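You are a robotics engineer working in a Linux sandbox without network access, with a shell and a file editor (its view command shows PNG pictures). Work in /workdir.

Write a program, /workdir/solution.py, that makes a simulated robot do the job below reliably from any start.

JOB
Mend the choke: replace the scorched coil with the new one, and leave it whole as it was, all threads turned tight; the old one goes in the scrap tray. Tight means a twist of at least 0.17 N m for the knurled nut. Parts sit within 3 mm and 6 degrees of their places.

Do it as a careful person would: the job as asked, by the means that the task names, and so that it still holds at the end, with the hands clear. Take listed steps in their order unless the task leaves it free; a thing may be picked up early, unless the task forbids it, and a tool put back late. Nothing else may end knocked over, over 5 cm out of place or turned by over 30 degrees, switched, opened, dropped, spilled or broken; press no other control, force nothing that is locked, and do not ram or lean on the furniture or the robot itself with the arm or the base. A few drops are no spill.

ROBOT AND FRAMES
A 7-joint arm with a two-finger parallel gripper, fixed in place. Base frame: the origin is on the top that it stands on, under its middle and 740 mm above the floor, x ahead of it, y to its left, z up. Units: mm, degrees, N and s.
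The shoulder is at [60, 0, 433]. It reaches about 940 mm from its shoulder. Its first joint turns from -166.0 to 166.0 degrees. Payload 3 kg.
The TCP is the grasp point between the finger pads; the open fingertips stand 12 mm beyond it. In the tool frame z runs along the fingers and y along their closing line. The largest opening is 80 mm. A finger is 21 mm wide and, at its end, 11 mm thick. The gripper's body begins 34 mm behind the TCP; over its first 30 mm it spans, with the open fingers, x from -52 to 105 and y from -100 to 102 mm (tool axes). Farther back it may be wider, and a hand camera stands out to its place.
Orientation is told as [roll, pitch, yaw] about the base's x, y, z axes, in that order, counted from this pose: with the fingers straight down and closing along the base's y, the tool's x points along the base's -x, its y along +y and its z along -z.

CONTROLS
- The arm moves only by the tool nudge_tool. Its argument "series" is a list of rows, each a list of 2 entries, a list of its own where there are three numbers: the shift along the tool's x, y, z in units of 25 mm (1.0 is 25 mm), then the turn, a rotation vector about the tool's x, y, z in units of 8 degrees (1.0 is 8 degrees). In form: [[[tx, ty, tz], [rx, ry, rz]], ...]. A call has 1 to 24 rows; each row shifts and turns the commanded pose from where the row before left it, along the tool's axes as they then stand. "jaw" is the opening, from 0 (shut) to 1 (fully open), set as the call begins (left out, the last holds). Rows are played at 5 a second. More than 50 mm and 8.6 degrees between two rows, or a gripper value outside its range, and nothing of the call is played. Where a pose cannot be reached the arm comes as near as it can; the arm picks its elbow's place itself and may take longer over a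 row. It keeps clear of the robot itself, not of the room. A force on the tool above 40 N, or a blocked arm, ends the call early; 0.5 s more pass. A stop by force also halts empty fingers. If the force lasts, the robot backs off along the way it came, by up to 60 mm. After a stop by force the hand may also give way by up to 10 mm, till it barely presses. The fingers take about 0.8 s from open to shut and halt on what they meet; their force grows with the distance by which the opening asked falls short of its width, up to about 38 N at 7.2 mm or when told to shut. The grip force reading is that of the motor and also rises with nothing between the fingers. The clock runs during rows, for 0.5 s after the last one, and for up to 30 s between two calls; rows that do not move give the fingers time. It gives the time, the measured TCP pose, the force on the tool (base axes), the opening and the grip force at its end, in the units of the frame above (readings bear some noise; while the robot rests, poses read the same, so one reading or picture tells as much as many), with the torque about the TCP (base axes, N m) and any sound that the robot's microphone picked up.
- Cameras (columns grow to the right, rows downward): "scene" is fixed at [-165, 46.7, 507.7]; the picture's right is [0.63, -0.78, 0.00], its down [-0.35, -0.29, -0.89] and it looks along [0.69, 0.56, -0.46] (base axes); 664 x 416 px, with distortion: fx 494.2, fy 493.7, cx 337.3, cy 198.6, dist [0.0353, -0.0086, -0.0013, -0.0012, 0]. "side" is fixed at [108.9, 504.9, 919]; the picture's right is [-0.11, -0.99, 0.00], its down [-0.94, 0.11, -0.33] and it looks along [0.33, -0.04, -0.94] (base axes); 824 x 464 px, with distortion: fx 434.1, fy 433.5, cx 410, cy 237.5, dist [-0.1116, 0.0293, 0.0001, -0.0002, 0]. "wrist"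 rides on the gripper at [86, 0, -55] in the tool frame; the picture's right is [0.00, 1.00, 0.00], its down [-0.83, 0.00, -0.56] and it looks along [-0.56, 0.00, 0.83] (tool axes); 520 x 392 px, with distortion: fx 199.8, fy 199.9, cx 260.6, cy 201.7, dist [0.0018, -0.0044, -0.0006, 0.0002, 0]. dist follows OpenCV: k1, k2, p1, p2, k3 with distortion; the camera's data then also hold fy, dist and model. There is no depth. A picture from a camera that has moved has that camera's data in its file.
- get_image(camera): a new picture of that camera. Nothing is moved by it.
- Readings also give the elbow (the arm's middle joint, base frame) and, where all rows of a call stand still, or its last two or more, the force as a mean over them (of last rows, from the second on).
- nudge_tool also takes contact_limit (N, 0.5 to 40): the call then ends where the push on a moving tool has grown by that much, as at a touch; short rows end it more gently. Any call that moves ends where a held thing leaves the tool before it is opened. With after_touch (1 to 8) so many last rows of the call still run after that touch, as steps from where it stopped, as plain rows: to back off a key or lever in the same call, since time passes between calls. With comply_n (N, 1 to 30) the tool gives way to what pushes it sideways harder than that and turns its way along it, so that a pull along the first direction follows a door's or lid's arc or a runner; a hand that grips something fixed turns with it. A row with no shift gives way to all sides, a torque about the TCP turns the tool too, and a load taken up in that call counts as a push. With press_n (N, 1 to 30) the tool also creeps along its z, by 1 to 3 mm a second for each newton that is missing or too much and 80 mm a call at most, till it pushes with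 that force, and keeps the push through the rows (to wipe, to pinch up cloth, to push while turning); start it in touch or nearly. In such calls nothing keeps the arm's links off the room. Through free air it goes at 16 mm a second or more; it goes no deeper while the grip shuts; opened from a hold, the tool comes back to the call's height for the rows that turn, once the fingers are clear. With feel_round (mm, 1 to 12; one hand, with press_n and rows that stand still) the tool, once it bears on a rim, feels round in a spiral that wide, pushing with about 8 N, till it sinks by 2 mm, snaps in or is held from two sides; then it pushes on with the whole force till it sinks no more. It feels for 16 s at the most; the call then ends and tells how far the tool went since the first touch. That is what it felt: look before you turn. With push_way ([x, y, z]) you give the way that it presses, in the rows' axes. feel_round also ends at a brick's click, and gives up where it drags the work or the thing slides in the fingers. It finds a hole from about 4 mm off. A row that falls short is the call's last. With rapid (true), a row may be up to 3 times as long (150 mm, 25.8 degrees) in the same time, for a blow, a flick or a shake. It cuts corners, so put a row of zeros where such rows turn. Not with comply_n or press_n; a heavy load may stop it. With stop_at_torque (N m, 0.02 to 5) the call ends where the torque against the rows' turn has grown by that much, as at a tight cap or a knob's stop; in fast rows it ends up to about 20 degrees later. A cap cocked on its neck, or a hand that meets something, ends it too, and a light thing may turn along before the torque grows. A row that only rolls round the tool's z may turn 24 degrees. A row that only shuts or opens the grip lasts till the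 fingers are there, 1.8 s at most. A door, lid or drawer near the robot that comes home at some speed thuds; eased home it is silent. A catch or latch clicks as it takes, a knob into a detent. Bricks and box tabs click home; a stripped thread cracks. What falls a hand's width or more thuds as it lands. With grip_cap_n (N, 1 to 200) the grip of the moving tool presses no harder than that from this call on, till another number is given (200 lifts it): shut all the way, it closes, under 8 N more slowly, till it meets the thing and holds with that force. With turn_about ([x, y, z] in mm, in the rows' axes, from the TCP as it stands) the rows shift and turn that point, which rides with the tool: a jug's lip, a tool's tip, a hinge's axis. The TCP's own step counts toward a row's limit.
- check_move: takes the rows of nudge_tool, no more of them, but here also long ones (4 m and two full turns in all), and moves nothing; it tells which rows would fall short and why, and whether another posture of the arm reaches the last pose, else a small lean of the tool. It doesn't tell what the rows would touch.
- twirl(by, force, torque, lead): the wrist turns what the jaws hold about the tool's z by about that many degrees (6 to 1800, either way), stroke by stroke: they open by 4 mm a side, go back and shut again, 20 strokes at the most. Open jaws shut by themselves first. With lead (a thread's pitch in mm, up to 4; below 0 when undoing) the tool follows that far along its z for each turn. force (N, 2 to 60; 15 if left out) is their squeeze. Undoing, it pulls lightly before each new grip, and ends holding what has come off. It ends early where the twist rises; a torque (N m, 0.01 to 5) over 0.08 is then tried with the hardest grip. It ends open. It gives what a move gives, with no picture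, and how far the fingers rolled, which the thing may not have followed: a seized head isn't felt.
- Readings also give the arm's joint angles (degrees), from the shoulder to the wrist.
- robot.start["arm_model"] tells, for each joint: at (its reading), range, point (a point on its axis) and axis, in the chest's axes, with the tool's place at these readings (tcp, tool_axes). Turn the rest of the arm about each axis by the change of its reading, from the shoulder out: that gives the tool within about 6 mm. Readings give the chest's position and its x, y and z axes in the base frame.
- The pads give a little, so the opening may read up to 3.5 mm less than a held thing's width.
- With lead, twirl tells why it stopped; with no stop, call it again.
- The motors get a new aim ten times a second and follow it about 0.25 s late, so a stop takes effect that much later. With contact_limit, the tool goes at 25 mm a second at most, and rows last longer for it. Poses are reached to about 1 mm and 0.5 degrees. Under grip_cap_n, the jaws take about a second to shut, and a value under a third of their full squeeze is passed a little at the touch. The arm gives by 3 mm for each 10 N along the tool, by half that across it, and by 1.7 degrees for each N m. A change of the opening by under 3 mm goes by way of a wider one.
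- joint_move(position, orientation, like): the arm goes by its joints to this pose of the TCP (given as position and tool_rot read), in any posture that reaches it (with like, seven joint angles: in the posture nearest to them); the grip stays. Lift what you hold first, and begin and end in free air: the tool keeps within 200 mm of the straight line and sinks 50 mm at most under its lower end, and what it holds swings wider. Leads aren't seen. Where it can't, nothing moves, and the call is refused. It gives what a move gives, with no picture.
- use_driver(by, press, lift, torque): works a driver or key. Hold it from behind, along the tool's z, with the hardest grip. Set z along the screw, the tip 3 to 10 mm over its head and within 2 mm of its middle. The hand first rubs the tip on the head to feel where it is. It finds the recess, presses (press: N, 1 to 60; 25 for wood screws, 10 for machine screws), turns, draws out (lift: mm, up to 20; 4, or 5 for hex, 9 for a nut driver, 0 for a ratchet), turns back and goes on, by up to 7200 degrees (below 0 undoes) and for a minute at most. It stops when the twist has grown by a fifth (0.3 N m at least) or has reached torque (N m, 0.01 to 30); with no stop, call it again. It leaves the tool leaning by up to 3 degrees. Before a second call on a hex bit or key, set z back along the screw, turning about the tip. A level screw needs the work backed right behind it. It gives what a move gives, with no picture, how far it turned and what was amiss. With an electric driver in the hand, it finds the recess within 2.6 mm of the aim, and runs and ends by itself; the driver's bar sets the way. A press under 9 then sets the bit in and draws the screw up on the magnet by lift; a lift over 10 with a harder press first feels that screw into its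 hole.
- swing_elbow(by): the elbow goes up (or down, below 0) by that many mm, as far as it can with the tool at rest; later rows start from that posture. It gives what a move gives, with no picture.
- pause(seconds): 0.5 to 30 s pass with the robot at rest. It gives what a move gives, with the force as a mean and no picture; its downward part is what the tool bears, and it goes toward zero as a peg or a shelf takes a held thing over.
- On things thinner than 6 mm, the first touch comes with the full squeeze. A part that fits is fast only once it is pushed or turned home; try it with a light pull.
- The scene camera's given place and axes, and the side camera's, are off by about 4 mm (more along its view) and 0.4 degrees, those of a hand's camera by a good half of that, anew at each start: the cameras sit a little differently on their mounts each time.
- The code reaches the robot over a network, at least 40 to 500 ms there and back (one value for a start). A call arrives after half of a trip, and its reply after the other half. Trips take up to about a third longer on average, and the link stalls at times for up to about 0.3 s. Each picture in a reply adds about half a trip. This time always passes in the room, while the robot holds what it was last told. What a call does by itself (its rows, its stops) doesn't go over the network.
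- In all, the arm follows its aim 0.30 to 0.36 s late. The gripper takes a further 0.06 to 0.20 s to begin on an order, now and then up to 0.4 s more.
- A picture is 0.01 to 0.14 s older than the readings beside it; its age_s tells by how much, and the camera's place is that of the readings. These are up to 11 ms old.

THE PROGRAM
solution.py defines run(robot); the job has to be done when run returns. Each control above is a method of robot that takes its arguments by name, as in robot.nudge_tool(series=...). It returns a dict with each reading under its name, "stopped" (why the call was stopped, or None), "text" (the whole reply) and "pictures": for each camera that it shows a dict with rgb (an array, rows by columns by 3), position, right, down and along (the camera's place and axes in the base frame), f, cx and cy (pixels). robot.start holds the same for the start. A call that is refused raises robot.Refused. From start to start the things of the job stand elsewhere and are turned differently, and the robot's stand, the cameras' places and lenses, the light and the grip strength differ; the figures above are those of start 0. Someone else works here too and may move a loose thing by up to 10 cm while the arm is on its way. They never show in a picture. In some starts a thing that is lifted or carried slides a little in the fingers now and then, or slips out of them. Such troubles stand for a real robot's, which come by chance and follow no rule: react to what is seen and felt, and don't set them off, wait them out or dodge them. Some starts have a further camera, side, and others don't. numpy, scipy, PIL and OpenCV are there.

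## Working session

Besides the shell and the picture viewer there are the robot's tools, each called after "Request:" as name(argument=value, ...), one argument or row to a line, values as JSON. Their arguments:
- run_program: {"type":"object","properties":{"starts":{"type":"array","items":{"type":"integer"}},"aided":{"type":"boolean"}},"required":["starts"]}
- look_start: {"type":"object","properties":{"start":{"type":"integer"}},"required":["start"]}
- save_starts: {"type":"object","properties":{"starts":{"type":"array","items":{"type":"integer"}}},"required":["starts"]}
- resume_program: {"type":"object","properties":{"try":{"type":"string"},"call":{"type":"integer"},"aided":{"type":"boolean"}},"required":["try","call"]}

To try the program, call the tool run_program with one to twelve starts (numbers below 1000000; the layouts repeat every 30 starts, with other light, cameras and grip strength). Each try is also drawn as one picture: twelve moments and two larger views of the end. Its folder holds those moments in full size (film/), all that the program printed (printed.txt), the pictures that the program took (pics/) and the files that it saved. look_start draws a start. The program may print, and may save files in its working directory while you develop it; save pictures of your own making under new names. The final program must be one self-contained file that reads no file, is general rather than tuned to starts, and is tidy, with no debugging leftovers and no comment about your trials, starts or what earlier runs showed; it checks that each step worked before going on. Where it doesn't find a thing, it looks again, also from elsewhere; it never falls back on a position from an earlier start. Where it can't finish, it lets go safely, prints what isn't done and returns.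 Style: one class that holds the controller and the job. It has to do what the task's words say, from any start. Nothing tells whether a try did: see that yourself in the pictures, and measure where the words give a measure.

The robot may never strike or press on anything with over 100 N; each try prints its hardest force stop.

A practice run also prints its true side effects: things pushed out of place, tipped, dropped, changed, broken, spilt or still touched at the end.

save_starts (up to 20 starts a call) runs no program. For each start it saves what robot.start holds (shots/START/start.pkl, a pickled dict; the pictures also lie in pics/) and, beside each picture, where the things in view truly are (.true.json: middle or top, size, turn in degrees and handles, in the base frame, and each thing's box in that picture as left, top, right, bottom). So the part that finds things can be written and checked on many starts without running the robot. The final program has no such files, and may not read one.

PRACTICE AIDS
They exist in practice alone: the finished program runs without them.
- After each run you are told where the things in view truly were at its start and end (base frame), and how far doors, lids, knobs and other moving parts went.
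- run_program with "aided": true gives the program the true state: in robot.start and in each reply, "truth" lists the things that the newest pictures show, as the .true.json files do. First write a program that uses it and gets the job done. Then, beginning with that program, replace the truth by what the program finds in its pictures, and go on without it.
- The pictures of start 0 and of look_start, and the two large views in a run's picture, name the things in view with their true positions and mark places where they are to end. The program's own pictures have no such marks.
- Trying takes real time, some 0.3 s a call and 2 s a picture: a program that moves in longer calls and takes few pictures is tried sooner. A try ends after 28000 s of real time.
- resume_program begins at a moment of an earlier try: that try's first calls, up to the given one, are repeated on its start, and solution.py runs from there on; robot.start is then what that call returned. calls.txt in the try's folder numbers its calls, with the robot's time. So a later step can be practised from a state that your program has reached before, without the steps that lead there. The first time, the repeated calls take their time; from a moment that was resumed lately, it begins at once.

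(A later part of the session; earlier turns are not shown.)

```bash
cd /workdir && cat dev/build.sh && wc -l dev/*.py && cat dev/p1_geom.py dev/p2_parts.py
```

```text
#!/bin/sh
cd /workdir/dev
if [ "$1" = final ]; then cat p1_geom.py p2_parts.py p3_map.py p4_job.py > ../solution.py
else cat p1_geom.py p2_parts.py p3_map.py p4_job.py spy.py > ../solution.py; fi
python3 -c "import ast;ast.parse(open('../solution.py').read())"
   59 dev/base.py
   35 dev/exp_survey.py
   16 dev/lay.py
    8 dev/mont.py
   17 dev/ortho.py
  347 dev/p1_geom.py
   57 dev/p2_parts.py
  112 dev/p3_map.py
  811 dev/p4_job.py
   76 dev/spy.py
   35 dev/vt.py
 1573 total
"""Mend the line choke: take it apart, swap the scorched coil for the new one, build it up again.

Lengths are in mm, angles in degrees, forces in N and twists in N m.  A pose is a 4 x 4 matrix
from a thing's own frame (origin in the middle of its foot, x along it, z up) to the base frame.
"""
import re
from types import SimpleNamespace as Record

import cv2
import numpy as np
from scipy.spatial.transform import Rotation

# ------------------------------------------------------------------------------------ geometry

UP = np.array([0.0, 0.0, 1.0])


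def wrap(angle, period=360):
    return (angle + period / 2) % period - period / 2


def ray(angle):
    angle = np.radians(angle)
    return np.stack([np.cos(angle), np.sin(angle), np.zeros_like(angle)], axis=-1)


def at_height(point, height):
    return np.array([point[0], point[1], height], float)


def apart(a, b):
    return float(np.hypot(a[0] - b[0], a[1] - b[1]))


def turn(vector):
    return Rotation.from_rotvec(vector, degrees=True).as_matrix()


def turn_between(axes, other):
    return Rotation.from_matrix(axes.T @ other).as_rotvec(degrees=True)


def frame(position, axes=np.eye(3)):
    pose = np.eye(4)
    pose[:3, :3], pose[:3, 3] = axes, position
    return pose


def upright(position, yaw=0.0):
    return frame(position, turn(UP * yaw))


def nudged(pose, step):
    return pose @ frame(step[:3], turn(step[3:]))


def apply(pose, points):
    return np.asarray(points, float) @ pose[:3, :3].T + pose[:3, 3]


def spot(pose):
    return pose[:3, 3].copy()


def heading(pose):
    return float(np.degrees(np.arctan2(pose[1, 0], pose[0, 0])))


def inverse(pose):
    return frame(-pose[:3, :3].T @ pose[:3, 3], pose[:3, :3].T)


# -------------------------------------------------------------------------------------- shapes

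def line(start, end, spacing=3.0):
    """Samples along an edge, each a point followed by the edge's direction."""
    start, end = np.array(start, float), np.array(end, float)
    length = np.linalg.norm(end - start)
    count = max(1, round(length / spacing))
    points = start + np.outer((np.arange(count) + 0.5) / count, end - start)
    return np.hstack([points, np.tile((end - start) / length, (count, 1))])


def circle(diameter, x, z):
    angles = np.linspace(0, 360, 4 * max(4, round(diameter / 3)), endpoint=False)
    return np.hstack([ray(angles) * diameter / 2 + [x, 0, z], ray(angles + 90)])


def loop(outline, z):
    return np.vstack([line([*a, z], [*b, z]) for a, b in zip(outline, np.roll(outline, -1, 0))])


def rectangle(length, width, corner=0.0):
    """An outline, anticlockwise, with its corners cut off or not."""
    x, y = length / 2, width / 2
    half = [[x, corner - y], [x, y - corner], [x - corner, y], [corner - x, y]]
    half = np.array(half if corner else half[:2])
    return np.vstack([half, -half])


def prism(outline, low, high, edges, round_about=None):
    """A convex solid: the planes that bound it, for hiding things, and its edges."""
    sides = np.roll(outline, -1, 0) - outline
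    normals = np.c_[sides[:, 1], -sides[:, 0]] / np.linalg.norm(sides, axis=1)[:, None]
    planes = np.c_[normals, np.zeros(len(normals)), (normals * outline).sum(1)]
    planes = np.vstack([planes, [0, 0, 1, high], [0, 0, -1, -low]])
    return Record(planes=planes, edges=np.vstack(edges), low=low, high=high, round=round_about)


def block(length, width, low, high, corner=0.0, holes=(0, 0), rim=0):
    outline = rectangle(length, width, corner)
    edges = [loop(outline, high), loop(outline, low)]
    offset, diameter = holes
    if diameter:
        edges += [circle(diameter, x, high) for x in (-offset, offset)]
    if rim:
        edges.append(loop(rectangle(length - 2 * rim, width - 2 * rim, corner), high))
    return prism(outline, low, high, edges)


def drum(diameter, low, high, x=0.0, bore=0.0):
    outline = ray(np.arange(0, 360, 22.5))[:, :2] * diameter / 2 + [x, 0]
    edges = [circle(diameter, x, high), circle(diameter, x, low)]
    if bore:
        edges.append(circle(bore, x, high))
    return prism(outline, low, high, edges, (x, diameter / 2))


def flanks(solid, eye):
    """The two upright lines that bound a round solid as seen from the eye."""
    x, radius = solid.round
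    distance = apart(eye, (x, 0))
    if distance < radius * 1.2:
        return []
    facing = np.degrees(np.arctan2(eye[1], eye[0] - x))
    spread = np.degrees(np.arccos(radius / distance))
    feet = ray(facing + np.array([-spread, spread])) * radius + [x, 0, 0]
    return [line(foot + UP * solid.low, foot + UP * solid.high) for foot in feet]


def hidden(points, eye, body):
    """Which points have a solid of the body between them and the eye, all in the body's frame."""
    result = np.zeros(len(points), bool)
    for pose, solid in body:
        normals = solid.planes[:, :3] @ pose[:3, :3].T
        room = solid.planes[:, 3] - 0.4 - (points - pose[:3, 3]) @ normals.T
        rate = (eye - points) @ normals.T
        reach = room / np.where(np.abs(rate) < 1e-9, 1e-9, rate)
        enter = np.where(rate < 0, reach, 0).max(1)
        leave = np.where(rate >= 0, reach, 1).min(1)
        result |= enter < leave
    return result


def outline_from(body, eye, others=()):
    """The edge samples of a body, a list of (pose, solid), that the eye can see."""
    samples = []
    for pose, solid in body:
        own = [solid.edges] + (flanks(solid, apply(inverse(pose), eye)) if solid.round else [])
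        own = np.vstack(own)
        samples.append(np.hstack([apply(pose, own[:, :3]), own[:, 3:] @ pose[:3, :3].T]))
    samples = np.vstack(samples)
    return samples[~hidden(samples[:, :3], eye, [*body, *others])]


def placed(solids, pose=np.eye(4)):
    return [(pose, solid) for solid in solids]


# ------------------------------------------------------------------------------------ pictures

def view_of(picture):
    axes = np.array([picture["right"], picture["down"], picture["along"]], float).T
    rgb = np.asarray(picture["rgb"], np.float32)
    return Record(
        camera=frame(picture["position"], Rotation.from_matrix(axes).as_matrix()),
        image=cv2.GaussianBlur(rgb, (0, 0), 0.6),
        clear=cv2.erode(np.ones(rgb.shape[:2], np.uint8), np.ones((7, 7), np.uint8),
                        borderValue=0),
        focal=np.array([picture["f"], picture.get("fy", picture["f"])]),
        centre=np.array([picture["cx"], picture["cy"]]),
        dist=list(picture.get("dist", [0, 0, 0, 0])),
    )


def pixels(view, local):
    """Pixels of points in the camera's frame; those behind or far beside it fall outside."""
    depth = np.maximum(local[..., 2], 1e-3)
    x, y = np.clip(local[..., 0] / depth, -1.9, 1.9), np.clip(local[..., 1] / depth, -1.9, 1.9)
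    k1, k2, p1, p2 = view.dist[:4]
    square = x * x + y * y
    gain = np.maximum(1 + k1 * square + k2 * square * square, 0.8)
    bent = np.stack([x * gain + 2 * p1 * x * y + p2 * (square + 2 * x * x),
                     y * gain + 2 * p2 * x * y + p1 * (square + 2 * y * y)], axis=-1)
    return np.where(local[..., 2:] > 1, bent * view.focal + view.centre, -99.0)


def project(view, points):
    return pixels(view, apply(inverse(view.camera), points))


def sample(image, where, blend=cv2.INTER_LINEAR, border=cv2.BORDER_REPLICATE):
    if not where.size:
        return np.zeros(where.shape[:-1] + image.shape[2:], image.dtype)
    grid = np.asarray(where, np.float32).reshape(len(where), -1, 2)
    values = cv2.remap(image, grid, None, blend, borderMode=border)
    return values.reshape(where.shape[:-1] + image.shape[2:])


def in_sight(view, where):
    return sample(view.clear, where, cv2.INTER_NEAREST, cv2.BORDER_CONSTANT) > 0


def mask_hand(view, tool, opening):
    """Blank the fingers and the gripper's body in a picture of the wrist camera."""
    gap = opening / 2
    slabs = [((-12, 12), (gap - 1, gap + 15), (-12, 13)), ((-13, 13), (gap, gap + 31), (-36, -10))]
    for xs, ys, zs in slabs:
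        for side in (-1, 1):
            corners = apply(tool, [(x, side * y, z) for x in xs for y in ys for z in zs])
            hull = cv2.convexHull(project(view, corners).round().astype(np.int32))
            cv2.fillConvexPoly(view.clear, hull, 0)
    view.clear[int(project(view, apply(tool, [(0, 0, -26)]))[0, 1]):] = 0


def edges_across(view, where, across, span):
    """The four plainest edges within span pixels across each expected one: how far off they
    lie, and how plain they are from 0 to 1."""
    steps = np.arange(-span - 1, span + 1.01, 0.5)
    along = across[:, ::-1] * [1, -1]
    track = where[:, None] + steps[:, None] * across[:, None]
    profile = sum(sample(view.image, track + shift * along[:, None], cv2.INTER_CUBIC)
                  for shift in (-1, 0, 1)) / 3
    slope = np.linalg.norm(profile[:, 2:] - profile[:, :-2], axis=2)
    before, middle, after = slope[:, :-2], slope[:, 1:-1], slope[:, 2:]
    contrast = (middle / (profile[:, 2:-2].mean(2) + 25)) ** 2
    plain = np.where((middle >= before) & (middle > after), contrast / (contrast + 0.004), 0)
    between = 0.5 * (after - before) / np.maximum(2 * middle - before - after, 1e-6)
    offset = steps[2:-2] + 0.5 * np.clip(between, -0.5, 0.5)
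    best = np.argsort(-plain, axis=1)[:, :4]
    return np.take_along_axis(offset, best, 1), np.take_along_axis(plain, best, 1)


def edge_terms(view, camera, body, pose, others, span):
    """For each edge sample in sight: four offsets, their plainness, and how a step of the body
    (six numbers) or of the camera (six more) would move the sample across its edge."""
    local = inverse(camera) @ pose
    samples = outline_from(body, spot(inverse(local)), [(inverse(pose) @ p, s) for p, s in others])
    points, seen = samples[:, :3], apply(local, samples[:, :3])
    where = pixels(view, seen)
    along = pixels(view, apply(local, points + 0.1 * samples[:, 3:])) - where
    length = np.linalg.norm(along, axis=1)
    keep = (length > 1e-3) & in_sight(view, where)
    if not keep.any():
        return np.zeros((0, 20))
    points, seen, where = points[keep], seen[keep], where[keep]
    across = along[keep, ::-1] * [1, -1] / length[keep, None]
    pull = np.stack([((pixels(view, seen + 0.01 * axis) - where) * across).sum(1) / 0.01
                     for axis in np.eye(3)], axis=1)
    own = pull @ local[:3, :3]
    return np.hstack([*edges_across(view, where, across, span), own,
                      np.radians(np.cross(points, own)), -pull, -np.radians(np.cross(seen, pull))])


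def fit(views, body, pose, slack, others=(), mount_slack=(0,) * 6, spans=(8, 4, 2.5)):
    """Lay a body's edges on those in the pictures.  slack says how far each of the six parts of
    its pose may give, mount_slack the same for the camera's seat.  The score is the share of
    the edges in sight that were found where they belong."""
    scale = np.array([*slack, *mount_slack], float)
    total = np.zeros(12)
    for span in spans:
        terms = np.vstack([edge_terms(view, nudged(view.camera, total[6:]), body,
                                      nudged(pose, total[:6]), others, span) for view in views])
        if len(terms) < 12:
            return Record(pose=pose, mount=np.zeros(6), score=0.0, count=0)
        offset, plain, effect = terms[:, :4], terms[:, 4:8], terms[:, 8:] * scale
        step = np.zeros(12)
        for blur in np.geomspace(span / 2, max(span / 6, 0.6), 12):
            match = plain * np.exp(-0.5 * ((offset - (effect @ step)[:, None]) / blur) ** 2)
            share = match / (match.sum(1, keepdims=True) + 0.3)
            normal = effect.T @ (effect * share.sum(1, keepdims=True)) + np.eye(12)
            step = np.linalg.solve(normal, effect.T @ (share * offset).sum(1) - total / (scale + 1e-9))
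        total += step * scale
    return Record(pose=nudged(pose, total[:6]), mount=total[6:],
                  score=float(match.max(1).mean()), count=len(terms))


def plan_grid(centre, reach, cell):
    """Points of the table's plane round a centre; rows run along y and columns along x."""
    steps = np.arange(-round(reach / cell), round(reach / cell) + 1) * cell
    x, y = np.meshgrid(centre[0] + steps, centre[1] + steps)
    return np.stack([x, y, np.zeros_like(x)], axis=-1)


def edge_maps(views, grid):
    """For eight directions, how plainly the pictures show such an edge at each grid point."""
    maps = np.zeros((8,) + grid.shape[:2], np.float32)
    looks = np.zeros(grid.shape[:2], np.float32)
    for view in views:
        where = project(view, grid)
        flat, seen = sample(view.image, where), in_sight(view, where)
        level = cv2.blur(flat.mean(2), (3, 3)) + 25
        dx, dy = (cv2.Sobel(flat, cv2.CV_32F, *order, scale=1 / 8) / level[..., None]
                  for order in ((1, 0), (0, 1)))
        xx, xy, yy = (dx * dx).sum(2), (dx * dy).sum(2), (dy * dy).sum(2)
        for index, (c, s, _) in enumerate(ray(np.arange(8) * 22.5 + 90)):
            share = (c * c * xx + 2 * c * s * xy + s * s * yy) / (xx + yy + 0.002)
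            maps[index] += cv2.GaussianBlur(share ** 3, (0, 0), 0.7) * seen
        looks += seen
    return maps / (looks + 0.3)


def candidates(views, body, centre, reach, cell, yaws, count):
    """The poses on the table, within reach of a centre, where the body's top edges show best."""
    samples = outline_from(body, UP * 1e5)
    samples = samples[np.abs(samples[:, 5]) < 0.1]
    heights = samples[:, 2].round()
    levels = [z for z in set(heights) if np.mean(heights == z) > 0.12]
    samples = samples[np.isin(heights, levels)]
    samples = samples[::max(1, len(samples) // 120)]
    rim = int(np.linalg.norm(samples[:, :2], axis=1).max() / cell) + 2
    grid = plan_grid(centre, reach + rim * cell, cell)
    maps = {z: edge_maps(views, grid + UP * z) for z in levels}
    size = len(grid) - 2 * rim
    best, best_yaw = np.zeros((size, size), np.float32), np.zeros((size, size))
    for yaw in yaws:
        shifts = (samples[:, :3] @ turn(UP * yaw).T / cell).round().astype(int) + rim
        ways = np.degrees(np.arctan2(samples[:, 4], samples[:, 3])) + yaw
        score = np.zeros_like(best)
        for (x, y, _), way, z in zip(shifts, ways, samples[:, 2].round()):
            score += maps[z][round(way / 22.5) % 8, y:y + size, x:x + size]
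        best_yaw[score > best] = yaw
        best = np.maximum(best, score)
    poses = []
    for _ in range(count):
        y, x = np.unravel_index(best.argmax(), best.shape)
        poses.append(upright(grid[y + rim, x + rim], best_yaw[y, x]))
        cv2.circle(best, (int(x), int(y)), int(12 / cell), -1, -1)
    return poses


def colour_at(views, points):
    """The middling colour of these points, over the pictures that show them."""
    colours = [sample(v.image, where)[in_sight(v, where)]
               for v in views for where in [project(v, points)]]
    colours = np.vstack(colours)
    return np.median(colours, axis=0) if len(colours) else np.zeros(3)


# --------------------------------------------------------------------------------------- parts

LEGS = (-60.0, 0.0, 60.0)
STUDS = (-102.0, 102.0)
CORE = [block(240, 84, 0, 8), block(150, 26, 8, 22),
        *(drum(5.5, 8, 113, x) for x in STUDS), *(drum(20, 22, 67, x) for x in LEGS),
        *(drum(4.8, 67, 88, x) for x in (LEGS[0], LEGS[2]))]
TRAY = [block(120, 120, 0, 30, corner=4, rim=5)]
NUT = [drum(24.2, 8, 20, bore=7), drum(14, 0, 8)]
CLAMP = [block(226, 23.8, 0, 10, corner=5, holes=(102, 8))]
INSULATOR = [block(150, 22, 0, 10, corner=1.5, holes=(60, 7))]
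YOKE = [block(150, 26, 0, 14, holes=(60, 7))]
RING = [drum(34, 0, 11, bore=24)]
COIL = [drum(44, 0, 34, bore=23.4)]


def part(name, solids, size, grip, seat, entry, tint):
    """size is length, width and height, grip the TCP's height over the foot, seat the foot's x
    and z in the choke, entry the foot's height as the holes meet their posts, and tint a test of
    the top's red, green and blue.  place is "seat", "bench", "hand", "tray" or "lost"."""
    length, width, height = size
    across = np.linspace(-0.3, 0.3, 15) * length * (length != width)
    face = np.c_[across, np.zeros(15), np.full(15, height)]
    if length == width:
        face += ray(np.arange(15) * 24) * 0.42 * width
    return Record(name=name, solids=solids, length=length, width=width, height=height, grip=grip,
                  round=length == width, seat=np.array([seat[0], 0.0, seat[1]]), entry=entry,
                  tint=tint, face=face, place="seat", pose=None, park=None, facing=None)


def nut_on(stud):
    return part("knurled nut", NUT, (24.2, 24.2, 20), 15.5, (stud, 101), 113,
                lambda r, g, b: r > 1.05 * b or r > 225)


def coil_on(leg, name):
    return part(name, COIL, (44, 44, 34), 36, (leg, 22), 67, lambda r, g, b: r > 1.2 * b)


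def ring_on(leg):
    return part("spacer ring", RING, (34, 34, 11), 13.5, (leg, 56), 67, lambda r, g, b: r < 1.4 * b)


def bars():
    """From the top down."""
    return [
        part("clamp bar", CLAMP, (226, 24, 10), 13.5, (0, 91), 113, lambda r, g, b: r < 1.3 * b),
        part("insulating bar", INSULATOR, (150, 22, 10), 13.5, (0, 81), 88,
             lambda r, g, b: r > 1.12 * g),
        part("iron yoke", YOKE, (150, 26, 14), 14, (0, 67), 88, lambda r, g, b: r < 1.12 * g),
    ]


def scrap_tray():
    return part("scrap tray", TRAY, (120, 120.1, 30), 0, (0, 0), 0, lambda r, g, b: r > 1.25 * g)
```

```bash
cd /workdir && cat dev/p3_map.py dev/spy.py
```

```text
# ----------------------------------------------------------------------------------- bench map

CELL = 5.0
GRID = plan_grid((0, 0), 1000, CELL)


def cells(points):
    """Column and row in GRID of each point."""
    index = ((np.asarray(points)[..., :2] - GRID[0, 0, :2]) / CELL).round().astype(np.int32)
    return index.clip(0, len(GRID) - 1)


def look_up(plan, points):
    index = cells(points)
    return plan[index[..., 1], index[..., 0]]


def patch(pose, length, width, ahead=0.0):
    """Points that fill a rectangle in a pose's frame, its middle that far along x."""
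    x, y = np.meshgrid(np.linspace(-length / 2, length / 2, int(length / 3) + 2) + ahead,
                       np.linspace(-width / 2, width / 2, int(width / 3) + 2))
    return apply(pose, np.c_[x.ravel(), y.ravel(), np.zeros(x.size)])


def stamp(points):
    plan = np.zeros(GRID.shape[:2], bool)
    index = cells(points)
    plan[index[:, 1], index[:, 0]] = True
    return plan


def room(blocked):
    """How far each cell is from the nearest blocked one."""
    return cv2.distanceTransform((~blocked).astype(np.uint8), cv2.DIST_L2, 5) * CELL


def closed(plan, gap):
    return room(room(plan) > gap) > gap


def ground_in(view, seeds, body):
    """Three masks of a picture: bare bench or floor (wide smooth areas of about the seed points'
    colour), what the known body covers, and sharp edges."""
    covered = np.zeros_like(view.clear)
    for pose, solid in body:
        where = project(view, apply(pose, solid.edges[:, :3]))
        where = where[(where != -99).all(1)]
        if len(where):
            cv2.fillConvexPoly(covered, cv2.convexHull(where.round().astype(np.int32)), 1)
    covered = cv2.dilate(covered, np.ones((9, 9), np.uint8))
    tone = np.log(view.image + 20)
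    fine = cv2.GaussianBlur(tone, (0, 0), 0.7) - cv2.GaussianBlur(tone, (0, 0), 4)
    slope = sum(cv2.Sobel(fine, cv2.CV_32F, *order, scale=1 / 8) ** 2 for order in ((1, 0), (0, 1)))
    slope = np.sqrt(slope.mean(2))
    smooth = cv2.erode(((slope < 0.016) & (view.clear > covered)).astype(np.uint8), np.ones((3, 3)))
    _, labels, stats, _ = cv2.connectedComponentsWithStats(smooth, connectivity=4)
    where = project(view, seeds)
    tones = sample(tone, where)[sample(smooth, where, cv2.INTER_NEAREST, cv2.BORDER_CONSTANT) > 0]
    if len(tones) < 20:
        return None
    bare, off = np.zeros_like(covered), tone - np.median(tones, axis=0)
    for label in 1 + np.flatnonzero(stats[1:, cv2.CC_STAT_AREA] > 800):
        typical = np.median(off[labels == label], axis=0)
        if np.ptp(typical) < 0.16 and -0.4 < typical.mean() < 0.32 - 2 * np.ptp(typical):
            bare[labels == label] = 1
    bare[off.mean(2) < -0.55] = 0
    return cv2.dilate(bare, np.ones((5, 5))), covered, (slope > 0.011).astype(np.uint8)


def inside_rim(rim, inside):
    """The cells on the same side as a point of each long straight line in the rim."""
    result = None
    for _ in range(3):
        lines = cv2.HoughLines(rim.astype(np.uint8), 1, np.pi / 720, 45)
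        if lines is None:
            break
        reach, angle = lines[0, 0]
        side = (GRID - GRID[0, 0]) @ ray(np.degrees(angle)) - reach * CELL
        side *= np.sign(look_up(side, inside))
        rim = rim & (np.abs(side) > 4 * CELL)
        result = side > 0 if result is None else result & (side > 0)
    return result


def map_bench(views, body, footprint, inside):
    """Where the bench can take a part, and where nothing but the known body stands up from it.
    A place in the air is free if a picture shows bare ground, or that body, behind it."""
    distance = room(footprint)
    seeds = GRID[(distance > 10) & (distance < 30)]
    counts = np.zeros(GRID.shape[:2] + (3,))
    through = {40: np.zeros(GRID.shape[:2], bool), 85: np.zeros(GRID.shape[:2], bool)}
    for view in views:
        masks = ground_in(view, seeds, body)
        if masks is None:
            continue
        bare, covered, sharp = masks
        open_to_view = view.clear > covered
        shown = np.dstack([bare, sharp & open_to_view, open_to_view])
        eye = spot(view.camera)
        steep = np.linalg.norm(GRID - at_height(eye, 0), axis=2, keepdims=True) < 1.5 * eye[2]
        counts += steep * sample(shown, project(view, GRID), cv2.INTER_NEAREST, cv2.BORDER_CONSTANT)
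        for height, free in through.items():
            where = project(view, GRID + UP * height)
            free |= sample(bare | covered, where, cv2.INTER_NEAREST, cv2.BORDER_CONSTANT) > 0
    bare, sharp = (counts[..., i] / np.maximum(counts[..., 2], 1) for i in (0, 1))
    bench = closed((bare > 0.45) | (distance < 18), 10)
    within = inside_rim((sharp > 0.55) & (cv2.blur(sharp, (13, 13)) < 0.42) & bench, inside)
    bench &= distance < 70 if within is None else within
    labels = cv2.connectedComponents(bench.astype(np.uint8), connectivity=4)[1]
    return labels == look_up(labels, inside), closed(through[40] & through[85], 10)


# ======== DEV ONLY ========
import pickle, time, traceback, functools
np.set_printoptions(suppress=True,precision=1,linewidth=250)
_f=None; _log=[]; _depth=[0]; _job=[None]; _truth={}
def say(*a): print(' '*_depth[0]+' '.join(map(str,a)),file=_f,flush=True)
class Spy:
    def __init__(s,r): s._r=r; s.start=r.start; s.Refused=r.Refused; s.n=0; s.last=r.start
    def __getattr__(s,name):
        def call(**k):
            s.n+=1; r=getattr(s._r,name)(**k)
            for t in r.get('truth',[]):
                if 'centre' in t: _truth.setdefault(s.n,[]).append(t)
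            if name=='get_image':
                j=_job[0]
                _log.append({'n':s.n,**{k:v for k,v in s.last.items() if k not in('pictures','truth','text')},'truth':r.get('truth',[]),'mount':j.mount.copy(),'choke':j.choke,'held':j.held and j.held.name,'in_hand':j.in_hand,'parts':[(p.name,p.place,p.pose) for p in j.parts]})
                say('#%d look'%s.n); return r
            s.last=r; s.note=(name,k); return r
        return call
def _d(x):
    if isinstance(x,Record): return getattr(x,'name','view')
    if isinstance(x,np.ndarray) and x.shape==(4,4): return f'<{spot(x)} {heading(x):.1f}>'
    if isinstance(x,float): return f'{x:.2f}'
    if isinstance(x,(list,tuple)): return '['+','.join(_d(y) for y in x[:6])+']'
    return str(x)
def _err(name,pose):
    if not _truth or _job[0].robot.n not in _truth: return ''
    T=[t for t in _truth[_job[0].robot.n] if t['name']==name]
    if not T: return 'unseen'
    t=min(T,key=lambda t:np.linalg.norm(np.array(t['centre'])-spot(pose)))
    c=apply(pose,[0,0,t['size'][2]/2])
    return f"ERR {c-t['centre']} yaw {wrap(heading(pose)-t['yaw'],180):.1f} tilt {t['tilt']}"
def _trace(name):
    f=getattr(ChokeRepair,name)
    def g(self,*a,**k):
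        say('>',name,*map(_d,a)); _depth[0]+=1
        try: r=f(self,*a,**k)
        except Exception as e:
            if not hasattr(e,'_seen'): e._seen=1; say('!!',type(e).__name__,e)
            raise
        finally: _depth[0]-=1
        if name=='see_choke' and r: say('  =',_d(self.choke),_err('choke core',self.choke),_sc)
        elif name=='see': say('  =',r,r and _d(a[0].pose),r and _err(a[0].name,a[0].pose),_sc)
        elif name=='see_held': say('  =',r,spot(self.in_hand),turn_between(FINGERS_DOWN,self.in_hand[:3,:3]),_err(self.held.name,self.tool()@self.in_hand),_sc)
        elif name=='see_seated': say('  =',None if r is None else (spot(r),turn_between(np.eye(3),r[:3,:3])),_sc)
        elif name=='plan_parking': say('  =',_d(a[0].park))
        elif name=='study_choke': say('  =',_d(self.choke),_err('choke core',self.choke),_sc); np.savez_compressed('map.npz',bench=self.bench,free=self.free)
        elif r is not None and name!='reach_for_nut': say('  =',_d(r))
        _sc.clear()
        return r
    setattr(ChokeRepair,name,g)
_sc=[]; _fit=fit; _col=colour_at
def fit(*a,**k):
    r=_fit(*a,**k); _sc.append((round(r.score,2),r.count)); return r
def colour_at(*a):
    r=_col(*a); _sc.append('/'.join('%d'%x for x in r)); return r
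_play=ChokeRepair.play
def _p(self,poses,**k):
    want=poses[-1]
    try: return _play(self,poses,**k)
    finally:
        l=self.reading; T=self.tool()
        std=('clock','position','tool_rot','force','torque','opening','gripper_force','joint angles','elbow','joints allow','chest','mean force')
        ex=[x for x in l['text'].split('\n') if x and not x.startswith(std)]
        say(f"#{self.robot.n} {l['clock']:.0f}s n{len(poses)}",spot(T),round(self.yaw()),'e',spot(T)-spot(want),(T[:3,:3]@turn_between(want[:3,:3],T[:3,:3])),'F',np.array(l.get('mean force',l['force'])),'T%.2f'%l['torque'][2],'op',l['opening'],'j3',round(l['joint angles'][2]),' '.join(f'{a}={_d(b)}' for a,b in k.items()),('STOP '+l['stopped']) if l['stopped'] else '',*ex)
ChokeRepair.play=_p
for _n in 'survey study_choke scorched_leg first_bearing swing see_choke see see_seated see_held hunt over_choke plan_parking plan_slide slide take_off scrap put_on tighten unscrew lift_off pick_up set_aside insert turn_nut creep reach_for_nut back_off let_go'.split():
    if hasattr(ChokeRepair,_n): _trace(_n)
def run(robot):
    global _f
    _f=open('log.txt','w'); t=time.process_time()
    j=_job[0]=ChokeRepair(Spy(robot))
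    try: j.run()
    except Exception: say(traceback.format_exc()); print(traceback.format_exc()[-600:])
    finally: pickle.dump(_log,open('log.pkl','wb')); say('cpu',time.process_time()-t)
```

```bash
cd /workdir && sed -n 1,420p dev/p4_job.py
```

```text
# ----------------------------------------------------------------------------------------- arm

SHOULDER = np.array([60.0, 0.0, 433.0])
FINGERS_DOWN = np.diag([-1.0, 1.0, -1.0])
ROLL_RANGE = (-98, 202)       # the wrist's range of yaw, counted from the hand's bearing
NUT_REACH = (310, 780)        # radii at which the hand can turn a nut with the fingers down
OVER_CHOKE = 128              # what passes over the choke keeps above this
OVER_ALL = 330                # a height of the TCP that clears everything on the bench
THREAD = 6.0                  # turns, of 1 mm each, from a stud's first thread to the nut's seat
TIGHT = 0.28

Setback = InterruptedError    # an attempt went wrong; look again and retry


def bearing(point):
    point = np.asarray(point)
    return np.degrees(np.arctan2(point[..., 1], point[..., 0] - SHOULDER[0]))


def radius(point):
    point = np.asarray(point)
    return np.hypot(point[..., 0] - SHOULDER[0], point[..., 1])


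def around(distance, direction, height):
    return at_height(SHOULDER + ray(direction) * distance, height)


def hand_pose(point, yaw):
    """The fingers point straight down, unless the arm needs them to lean to get there."""
    leans = np.radians(np.arange(-45, 45.1, 0.5))
    wrist = np.hypot(radius(point) + 207 * np.sin(leans) - 88 * np.cos(leans),
                     point[2] - SHOULDER[2] + 207 * np.cos(leans) + 88 * np.sin(leans))
    lean = leans[np.argmin(np.abs(leans) + np.abs(wrist - wrist.clip(225, 710)))]
    return frame(point, turn(ray(bearing(point) + 90) * np.degrees(lean)) @ turn(UP * yaw) @ FINGERS_DOWN)


def within_roll(point, yaw):
    """This yaw as the wrist counts it at that point, or None where it is out of its range."""
    low, high = bearing(point) + np.array(ROLL_RANGE)
    yaw = low + (yaw - low) % 360
    return float(yaw) if yaw <= high else None


class ChokeRepair:
    """The controller and the job."""

    def __init__(self, robot):
        self.robot, self.reading = robot, robot.start
        self.aim, self.doubt = self.tool(), 0.1
        self.mount = inverse(self.tool()) @ view_of(robot.start["pictures"]["wrist"]).camera
        self.views = []
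        self.choke = self.home = self.bench = self.free = None
        self.held = self.in_hand = None
        self.nuts = [nut_on(x) for x in STUDS]
        self.bars = bars()
        self.rings = [ring_on(x) for x in LEGS]
        self.coils = [coil_on(x, "coil") for x in LEGS]
        self.new_coil, self.tray = coil_on(0, "new coil"), scrap_tray()
        self.new_coil.place = self.tray.place = "lost"
        self.parts = [*self.nuts, *self.bars, *self.rings, *self.coils, self.new_coil, self.tray]

    # ---------------------------------------------------------------------------------- moving

    def tool(self):
        axes = Rotation.from_euler("xyz", self.reading["tool_rot"], degrees=True).as_matrix()
        return frame(self.reading["position"], axes @ FINGERS_DOWN)

    def yaw(self):
        """The commanded yaw, counted without jumps over the wrist's whole range."""
        rough = bearing(self.reading["position"]) - self.reading["joint angles"][6]
        return float(rough + wrap(heading(self.aim) + 180 - rough))

    def pull(self):
        """The upward force on the tool."""
        return self.reading.get("mean force", self.reading["force"])[2]

    def play(self, poses, **options):
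        """Take the commanded pose through these poses; False if the arm stopped before the end."""
        for first in range(0, len(poses), 24):
            batch = poses[first:first + 24]
            steps = [inverse(a) @ b for a, b in zip([self.aim, *batch], batch)]
            rows = [[(spot(step) / 25).round(5).tolist(),
                     (turn_between(np.eye(3), step[:3, :3]) / 8).round(5).tolist()] for step in steps]
            self.reading = self.robot.nudge_tool(series=rows, **options)
            short = re.search(r"out of reach\D*(\d+)", self.reading["text"])
            if self.reading["stopped"] or "press_n" in options:
                self.aim, self.doubt = self.tool(), 4.0
            elif short:
                self.aim, self.doubt = batch[int(short.group(1)) - 1], 4.0
            else:
                self.aim = batch[-1]
                self.doubt += 0.3 * (sum(np.linalg.norm(spot(step)) for step in steps) / 300) ** 2
            self.check_hold()
            if self.reading["stopped"] or short:
                return False
        return True

    def correct_aim(self):
        """Rows are relative, so the commanded pose is reckoned; in free air, draw that reckoning
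        toward the measured pose."""
        gain = self.doubt / (self.doubt + 1)
        error = inverse(self.aim) @ self.tool()
        self.aim = nudged(self.aim, gain * np.r_[spot(error), turn_between(np.eye(3), error[:3, :3])])
        self.doubt *= 1 - gain

    def route(self, start, start_yaw, point, yaw, step):
        """Poses in a straight line, close enough together to be rows."""
        count = max(1, int(np.ceil(np.linalg.norm(point - spot(start)) / step)))
        while True:
            shares = np.arange(1, count + 1) / count
            poses = [hand_pose(spot(start) + share * (point - spot(start)),
                               start_yaw + share * (yaw - start_yaw)) for share in shares]
            pairs = zip([start, *poses], poses)
            worst = max(np.linalg.norm(turn_between(a[:3, :3], b[:3, :3])) for a, b in pairs)
            if worst < 8.4:
                return poses
            if count > 200:
                raise Setback("the hand is askew")
            count = max(count + 1, int(count * worst / 8.4))

    def move(self, point, yaw=None, step=45, **options):
        yaw = self.yaw() if yaw is None else yaw
        return self.play(self.route(self.aim, self.yaw(), np.asarray(point, float), yaw, step), **options)

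    def glide(self, point, yaw=None, step=45, **options):
        """A move through free air."""
        if not self.move(point, yaw, step, **options):
            raise Setback("the arm was stopped on its way")
        self.correct_aim()

    def rise(self, height, **options):
        if spot(self.aim)[2] < height - 1:
            self.glide(at_height(spot(self.aim), height), step=30 if self.held else 45, **options)

    def roll(self, by, lead=0.0, **options):
        """Turn about the fingers (anticlockwise from above), once they have opened or shut;
        lead is a rise at the end."""
        count = int(np.ceil(abs(by) / 23.9))
        poses = [nudged(self.aim, [0, 0, 0, 0, 0, -by * (i + 1) / count]) for i in range(count)]
        poses = [self.aim] * ("jaw" in options) + poses
        return self.play(poses + [nudged(poses[-1], [0, 0, -lead, 0, 0, 0])] * bool(lead), **options)

    def set_jaw(self, opening):
        self.play([self.aim] * 2, jaw=opening / 80)

    def lower(self, point, careful, force=3.0, fine=2.0):
        """Go down to a point, the last stretch slowly; True if something was touched."""
        yaw, brink = self.yaw(), point + UP * careful
        poses = [self.aim]
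        if spot(self.aim)[2] > brink[2] + 1:
            poses += self.route(self.aim, yaw, brink, yaw, 5)
        poses += self.route(poses[-1], yaw, point, yaw, fine)
        return not self.play(poses[1:], contact_limit=force)

    def swing(self, point, yaw):
        """Go by the joints, high over the bench, into a posture with the elbow upright."""
        pose = hand_pose(point, yaw)
        angles = Rotation.from_matrix(pose[:3, :3] @ FINGERS_DOWN).as_euler("xyz", degrees=True)
        towards = float(bearing(point))
        self.reading = self.robot.joint_move(position=point.tolist(), orientation=angles.tolist(),
                                             like=[towards, -15, 0, 145, 0, 50, towards - yaw])
        self.aim, self.doubt = self.tool(), 1.0

    def travel(self, point, yaw, **options):
        """Up, across and down to a point in free air."""
        here = spot(self.aim)
        if apart(here, point) > 15 or abs(yaw - self.yaw()) > 10:
            height = max(OVER_CHOKE + (self.held.grip if self.held else 17), point[2])
            if self.free is not None:
                way = look_up(room(~self.free), np.linspace(here, point, 30))
                if way.min() < min(way[0], way[-1], 100) - 25:
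                    height = max(height, OVER_ALL)
            self.rise(height)
            if not self.held and abs(yaw - self.yaw()) > 45:
                low, high = bearing(here) + np.array(ROLL_RANGE)
                self.roll(np.clip(yaw, low, high) - self.yaw())
            self.glide(at_height(point, height), yaw, step=35 if self.held else 45, **options)
            if height - point[2] < 1:
                return
        self.glide(point, yaw, step=30, **options)

    def nearest_yaw(self, point, yaws):
        yaws = [yaw for yaw in (within_roll(point, yaw) for yaw in yaws) if yaw is not None]
        return min(yaws, key=lambda yaw: abs(yaw - self.yaw()))

    def check_hold(self):
        part = self.held
        if part and self.reading["opening"] < part.width - 6:
            part.pose = upright(at_height(spot(self.tool()), 0), heading(self.tool()))
            part.place, self.held = "lost", None
            raise Setback(f"the {part.name} slipped out of the fingers")

    # ---------------------------------------------------------------------------------- seeing

    def look(self):
        view = view_of(self.robot.get_image(camera="wrist")["pictures"]["wrist"])
        view.tool = self.tool()
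        view.camera = view.tool @ self.mount
        mask_hand(view, view.tool, self.reading["opening"])
        return view

    def reseat_camera(self, step, views):
        self.mount = nudged(self.mount, step)
        for view in views:
            view.camera = view.tool @ self.mount

    def assembly(self, without=None):
        """The core and the parts that are on it, in the choke's frame."""
        return placed(CORE) + [item for part in self.parts if part.place == "seat" and part is not without
                               for item in placed(part.solids, frame(part.seat))]

    def scene(self, without=None):
        """Everything whose place is known, in the base frame."""
        body = [(self.choke @ pose, solid) for pose, solid in self.assembly(without)]
        for part in self.parts:
            if part.place in ("bench", "tray") and part is not without:
                body += placed(part.solids, part.pose)
        return body

    def footprints(self, without=None, choke=True):
        areas = [patch(self.choke, 240, 84)] * choke
        areas += [patch(part.pose, part.length, part.width) for part in self.parts
                  if part.place == "bench" and part is not without]
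        return stamp(np.vstack(areas))

    def see_choke(self, views, centre=None, reach=125, mount_slack=(0,) * 6):
        """Find the choke near a point, or near where it was."""
        body = self.assembly()
        centre = spot(self.choke) if centre is None else centre
        others = placed(self.held.solids, self.tool() @ self.in_hand) if self.held else ()
        poses = candidates(views, body, centre, reach, 3, range(0, 180, 3), 3)
        if self.choke is not None:
            facing = heading(self.choke)
            poses = [self.choke] + [upright(spot(pose), facing + wrap(heading(pose) - facing, 180))
                                    for pose in poses]
        fits = [fit(views, body, pose, (5, 5, 0, 0, 0, 3), others, mount_slack) for pose in poses]
        best = max(fits, key=lambda found: found.score + 0.03 * (found is fits[0]))
        if best.score < 0.38 or best.count < 300:
            return False
        self.reseat_camera(best.mount, views)
        self.choke = best.pose
        return True

    def weigh_up(self, part, views, pose, slack):
        """Fit a part; its score is nil unless enough of it shows, and in the right colour."""
        found = fit(views, placed(part.solids), pose, slack, self.scene(part))
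        if found.count < 40 or not part.tint(*colour_at(views, apply(found.pose, part.face))):
            found.score = 0.0
        return found

    def see(self, part, views, centre, reach):
        """Find a part that stands on the bench within reach of a point."""
        tray = part is self.tray
        yaws = [0] if part.round else range(0, 90 if tray else 180, 3)
        poses = candidates(views, placed(part.solids), centre, reach, 3 if tray else 2, yaws, 6)
        poses += [part.pose] * (part.place == "bench")
        slack = (6, 6, 0, 0, 0, 0 if part.round else 4)
        taken = room(self.footprints(part)) == 0
        fits = [self.weigh_up(part, views, pose, slack) for pose in poses if not look_up(taken, spot(pose))]
        fits = [found for found in fits if found.score > (0.3 if tray else 0.42)]
        if not fits:
            return False
        best = max(fits, key=lambda found: found.score - 0.0007 * min(apart(spot(found.pose), centre), 150))
        part.pose, part.place = best.pose, "bench"
        return True

    def see_seated(self, part, view):
        """How the part lies on its seat, as a pose in the seat's frame; None if it is not there."""
        seat = self.choke @ frame(part.seat)
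        slack = (2, 2, 2, 0, 0, 0) if part.round else (2, 2, 2, 0, 2, 1)
        found = self.weigh_up(part, [view], seat, slack)
        return inverse(seat) @ found.pose if found.score > 0.35 else None

    def see_held(self, view):
        """Measure how the held part lies between the fingers."""
        part = self.held
        slack = (4, 0.5, 3, 0, 3, 0) if part.round else (4, 0.5, 3, 0.5, 3, 0.7)
        found = fit([view], placed(part.solids), view.tool @ self.in_hand, slack, spans=(12, 6, 3, 2.5))
        self.in_hand = inverse(view.tool) @ found.pose
        return found.score > 0.3

    def hunt(self, part):
        """Look for a part from above where it last was, then from further up and further off."""
        part.place = "lost"
        last = spot(part.pose)
        stations = [(last, 200, 160), (last, OVER_ALL, 300), (spot(self.choke), OVER_ALL, 350),
                    (around(450, bearing(spot(self.choke)), 0), OVER_ALL + 50, 450)]
        for centre, height, reach in stations:
            point = around(np.clip(radius(centre), 340, 740), bearing(centre), height)
            for yaw in bearing(point) + np.array([0, 180, 90]):
                self.travel(point, yaw, jaw=1)
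                view = self.look()
                if part is not self.tray and self.see_seated(part, view) is not None:
                    part.place = "seat"
                    return
                if self.see(part, [view], centre, reach):
                    return
        raise RuntimeError(f"the {part.name} is nowhere to be seen")

    def first_bearing(self):
        """Toward the reddest spot in the first pictures, which is likely to be the tray."""
        redness = np.zeros(GRID.shape[:2], np.float32)
        for picture in self.robot.start["pictures"].values():
            view = view_of(picture)
            r, g, _ = sample(view.image, project(view, GRID + UP * 15), border=cv2.BORDER_CONSTANT).T
            redness += (r > 1.6 * g + 10).T
        redness = cv2.GaussianBlur(redness, (0, 0), 30 / CELL) * (radius(GRID) < 850)
        return float(bearing(GRID.reshape(-1, 3)[redness.argmax()])) if redness.any() else 0.0

    def survey(self):
        """Look all round from above until the choke, the new coil and the tray are found."""
        self.rise(390)
        first = self.first_bearing()
        for towards in np.clip(first + np.array([0, 50, -50, 100, -100]), -100, 95):
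            self.swing(around(410, towards, 390), towards - 90)
            views = [self.look()]
            for _ in range(3):
                self.roll(90)
                views.append(self.look())
            self.views += views
            centre = around(500, towards, 0)
            if self.choke is None and self.see_choke(views, centre, 400, (2, 2, 3, 0.2, 0.2, 0.2)):
                self.reseat_camera(np.zeros(6), self.views)
            if self.choke is not None:
                wanted = [part for part in (self.tray, self.new_coil) if part.place == "lost"]
                if all([self.see(part, views, centre, 450) for part in wanted]):
                    return
        raise RuntimeError("the choke, the new coil and the tray were not all found")

    def study_choke(self):
        """Look at the choke from several sides: this places it, and the camera on the hand."""
        self.travel(at_height(spot(self.choke), OVER_ALL), self.yaw(), jaw=1)
        overview = self.look()
        if not self.see_choke([overview]):
            raise Setback("the choke is not where it was")
        point = at_height(spot(self.choke), 175)
        yaws = [within_roll(point, heading(self.choke) + side) for side in (0, 90, 180, 270)]
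        views = []
        for yaw in sorted((yaw for yaw in yaws if yaw is not None), reverse=True):
            self.travel(point, yaw)
            views.append(self.look())
        found = fit(views, self.assembly(), self.choke, (5, 5, 0, 0, 0, 3),
                    mount_slack=(2, 2, 3, 0.2, 0.2, 0.2), spans=(14, 8, 4, 2.5))
        if found.score < 0.42:
            raise Setback("the choke does not look the same from all sides")
        self.views += [overview, *views]
        self.reseat_camera(found.mount, self.views)
        self.choke = self.home = found.pose
        self.bench, self.free = map_bench(self.views, self.scene(), self.footprints(), spot(self.choke))
        return views

    def scorched_leg(self, views):
        """The index of the coil whose winding is darkest."""
        def brightness(coil):
            winding = (ray(np.arange(0, 360, 15))[:, None] * 22 + np.outer([6, 12, 18, 24], UP))
            points = apply(self.choke, winding.reshape(-1, 3) + coil.seat)
            return max(colour_at([view], points[~hidden(points, spot(view.camera), self.scene())])[0]
                       for view in views if abs(wrap(heading(view.tool) - heading(self.choke), 180)) > 45)
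        return int(np.argmin([brightness(coil) for coil in self.coils]))

    def over_choke(self, sides=(0, 90, 180, 270)):
        """Look at the choke from above, and from higher up if it does not show."""
        for height in (175, OVER_ALL):
            point = at_height(spot(self.choke), height)
            self.travel(point, self.nearest_yaw(point, heading(self.choke) + np.array(sides)))
            view = self.look()
            if self.see_choke([view], reach=0.75 * height):
                return view
        raise Setback("the choke is not where it was")

    # -------------------------------------------------------------------------------- planning

    def margins(self, part):
        """A function of points and a yaw: the room that is left round a part lying there, round
        the open fingers and round the hand."""
        taken = self.footprints(part)
        for other in self.parts:
            pose = other.pose if other.place == "bench" else other.park
            if other is not part and other is not self.tray and pose is not None:
                taken |= stamp(patch(pose, other.length, other.width))
                taken |= stamp(patch(pose, 22, other.width + 30))
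        low = np.minimum(room(taken), room(~self.bench) - 12)
        high = room(~self.free | stamp(patch(self.choke, 230, 46)))
        half = (part.length - part.width) / 2
        own = [(low, x, 0, part.width / 2 + 10) for x in np.linspace(-half, half, 9)]
        fingers = [(low, 0, side * (part.width / 2 + 12), 14) for side in (-1, 1)]
        hand = [(high, 0, y, 48) for y in (-68, 0, 68)] + [(high, -85, 0, 34)]

        def margin(points, yaw, circles=("own", "fingers", "hand")):
            groups = {"own": own, "fingers": fingers, "hand": hand}
            return np.min([look_up(plan, points + ray(yaw) * x + ray(yaw + 90) * y) - need
                           for name in circles for plan, x, y, need in groups[name]], axis=0)
        return margin

    def plan_parking(self, part):
        """A clear spot on the bench near the choke, with a clear way to it."""
        margin, origin = self.margins(part), spot(self.choke)
        points = GRID[::2, ::2][self.bench[::2, ::2]]
        points = points[(radius(points) > 350) & (radius(points) < 750)]
        way = look_up(room(~self.free), np.linspace(origin, points, 12))
        cost = np.linalg.norm(points - origin, axis=1) + 4 * np.maximum(min(way[0, 0], 100) - way.min(0), 0)
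        best = (np.inf, None)
        for yaw in range(0, 360, 15):
            left = margin(points, yaw)
            roll = (yaw - bearing(points) - ROLL_RANGE[0] - 15) % 360
            total = cost - 5 * np.minimum(left, 12) - 60 * np.minimum(left, 0)
            total[(roll > np.ptp(ROLL_RANGE) - 30) | (left < -8)] = np.inf
            if len(total) and total.min() < best[0]:
                best = (total.min(), upright(points[total.argmin()], yaw))
        if best[1] is None:
            raise RuntimeError(f"there is no room on the bench for the {part.name}")
        part.park = best[1]

    def nuts_in_reach(self, centres, yaw, spare=0):
        reach = np.array([radius(centres + ray(yaw) * x) for x in STUDS])
        return (reach.min(0) >= NUT_REACH[0] + spare) & (reach.max(0) <= NUT_REACH[1] - spare)
```

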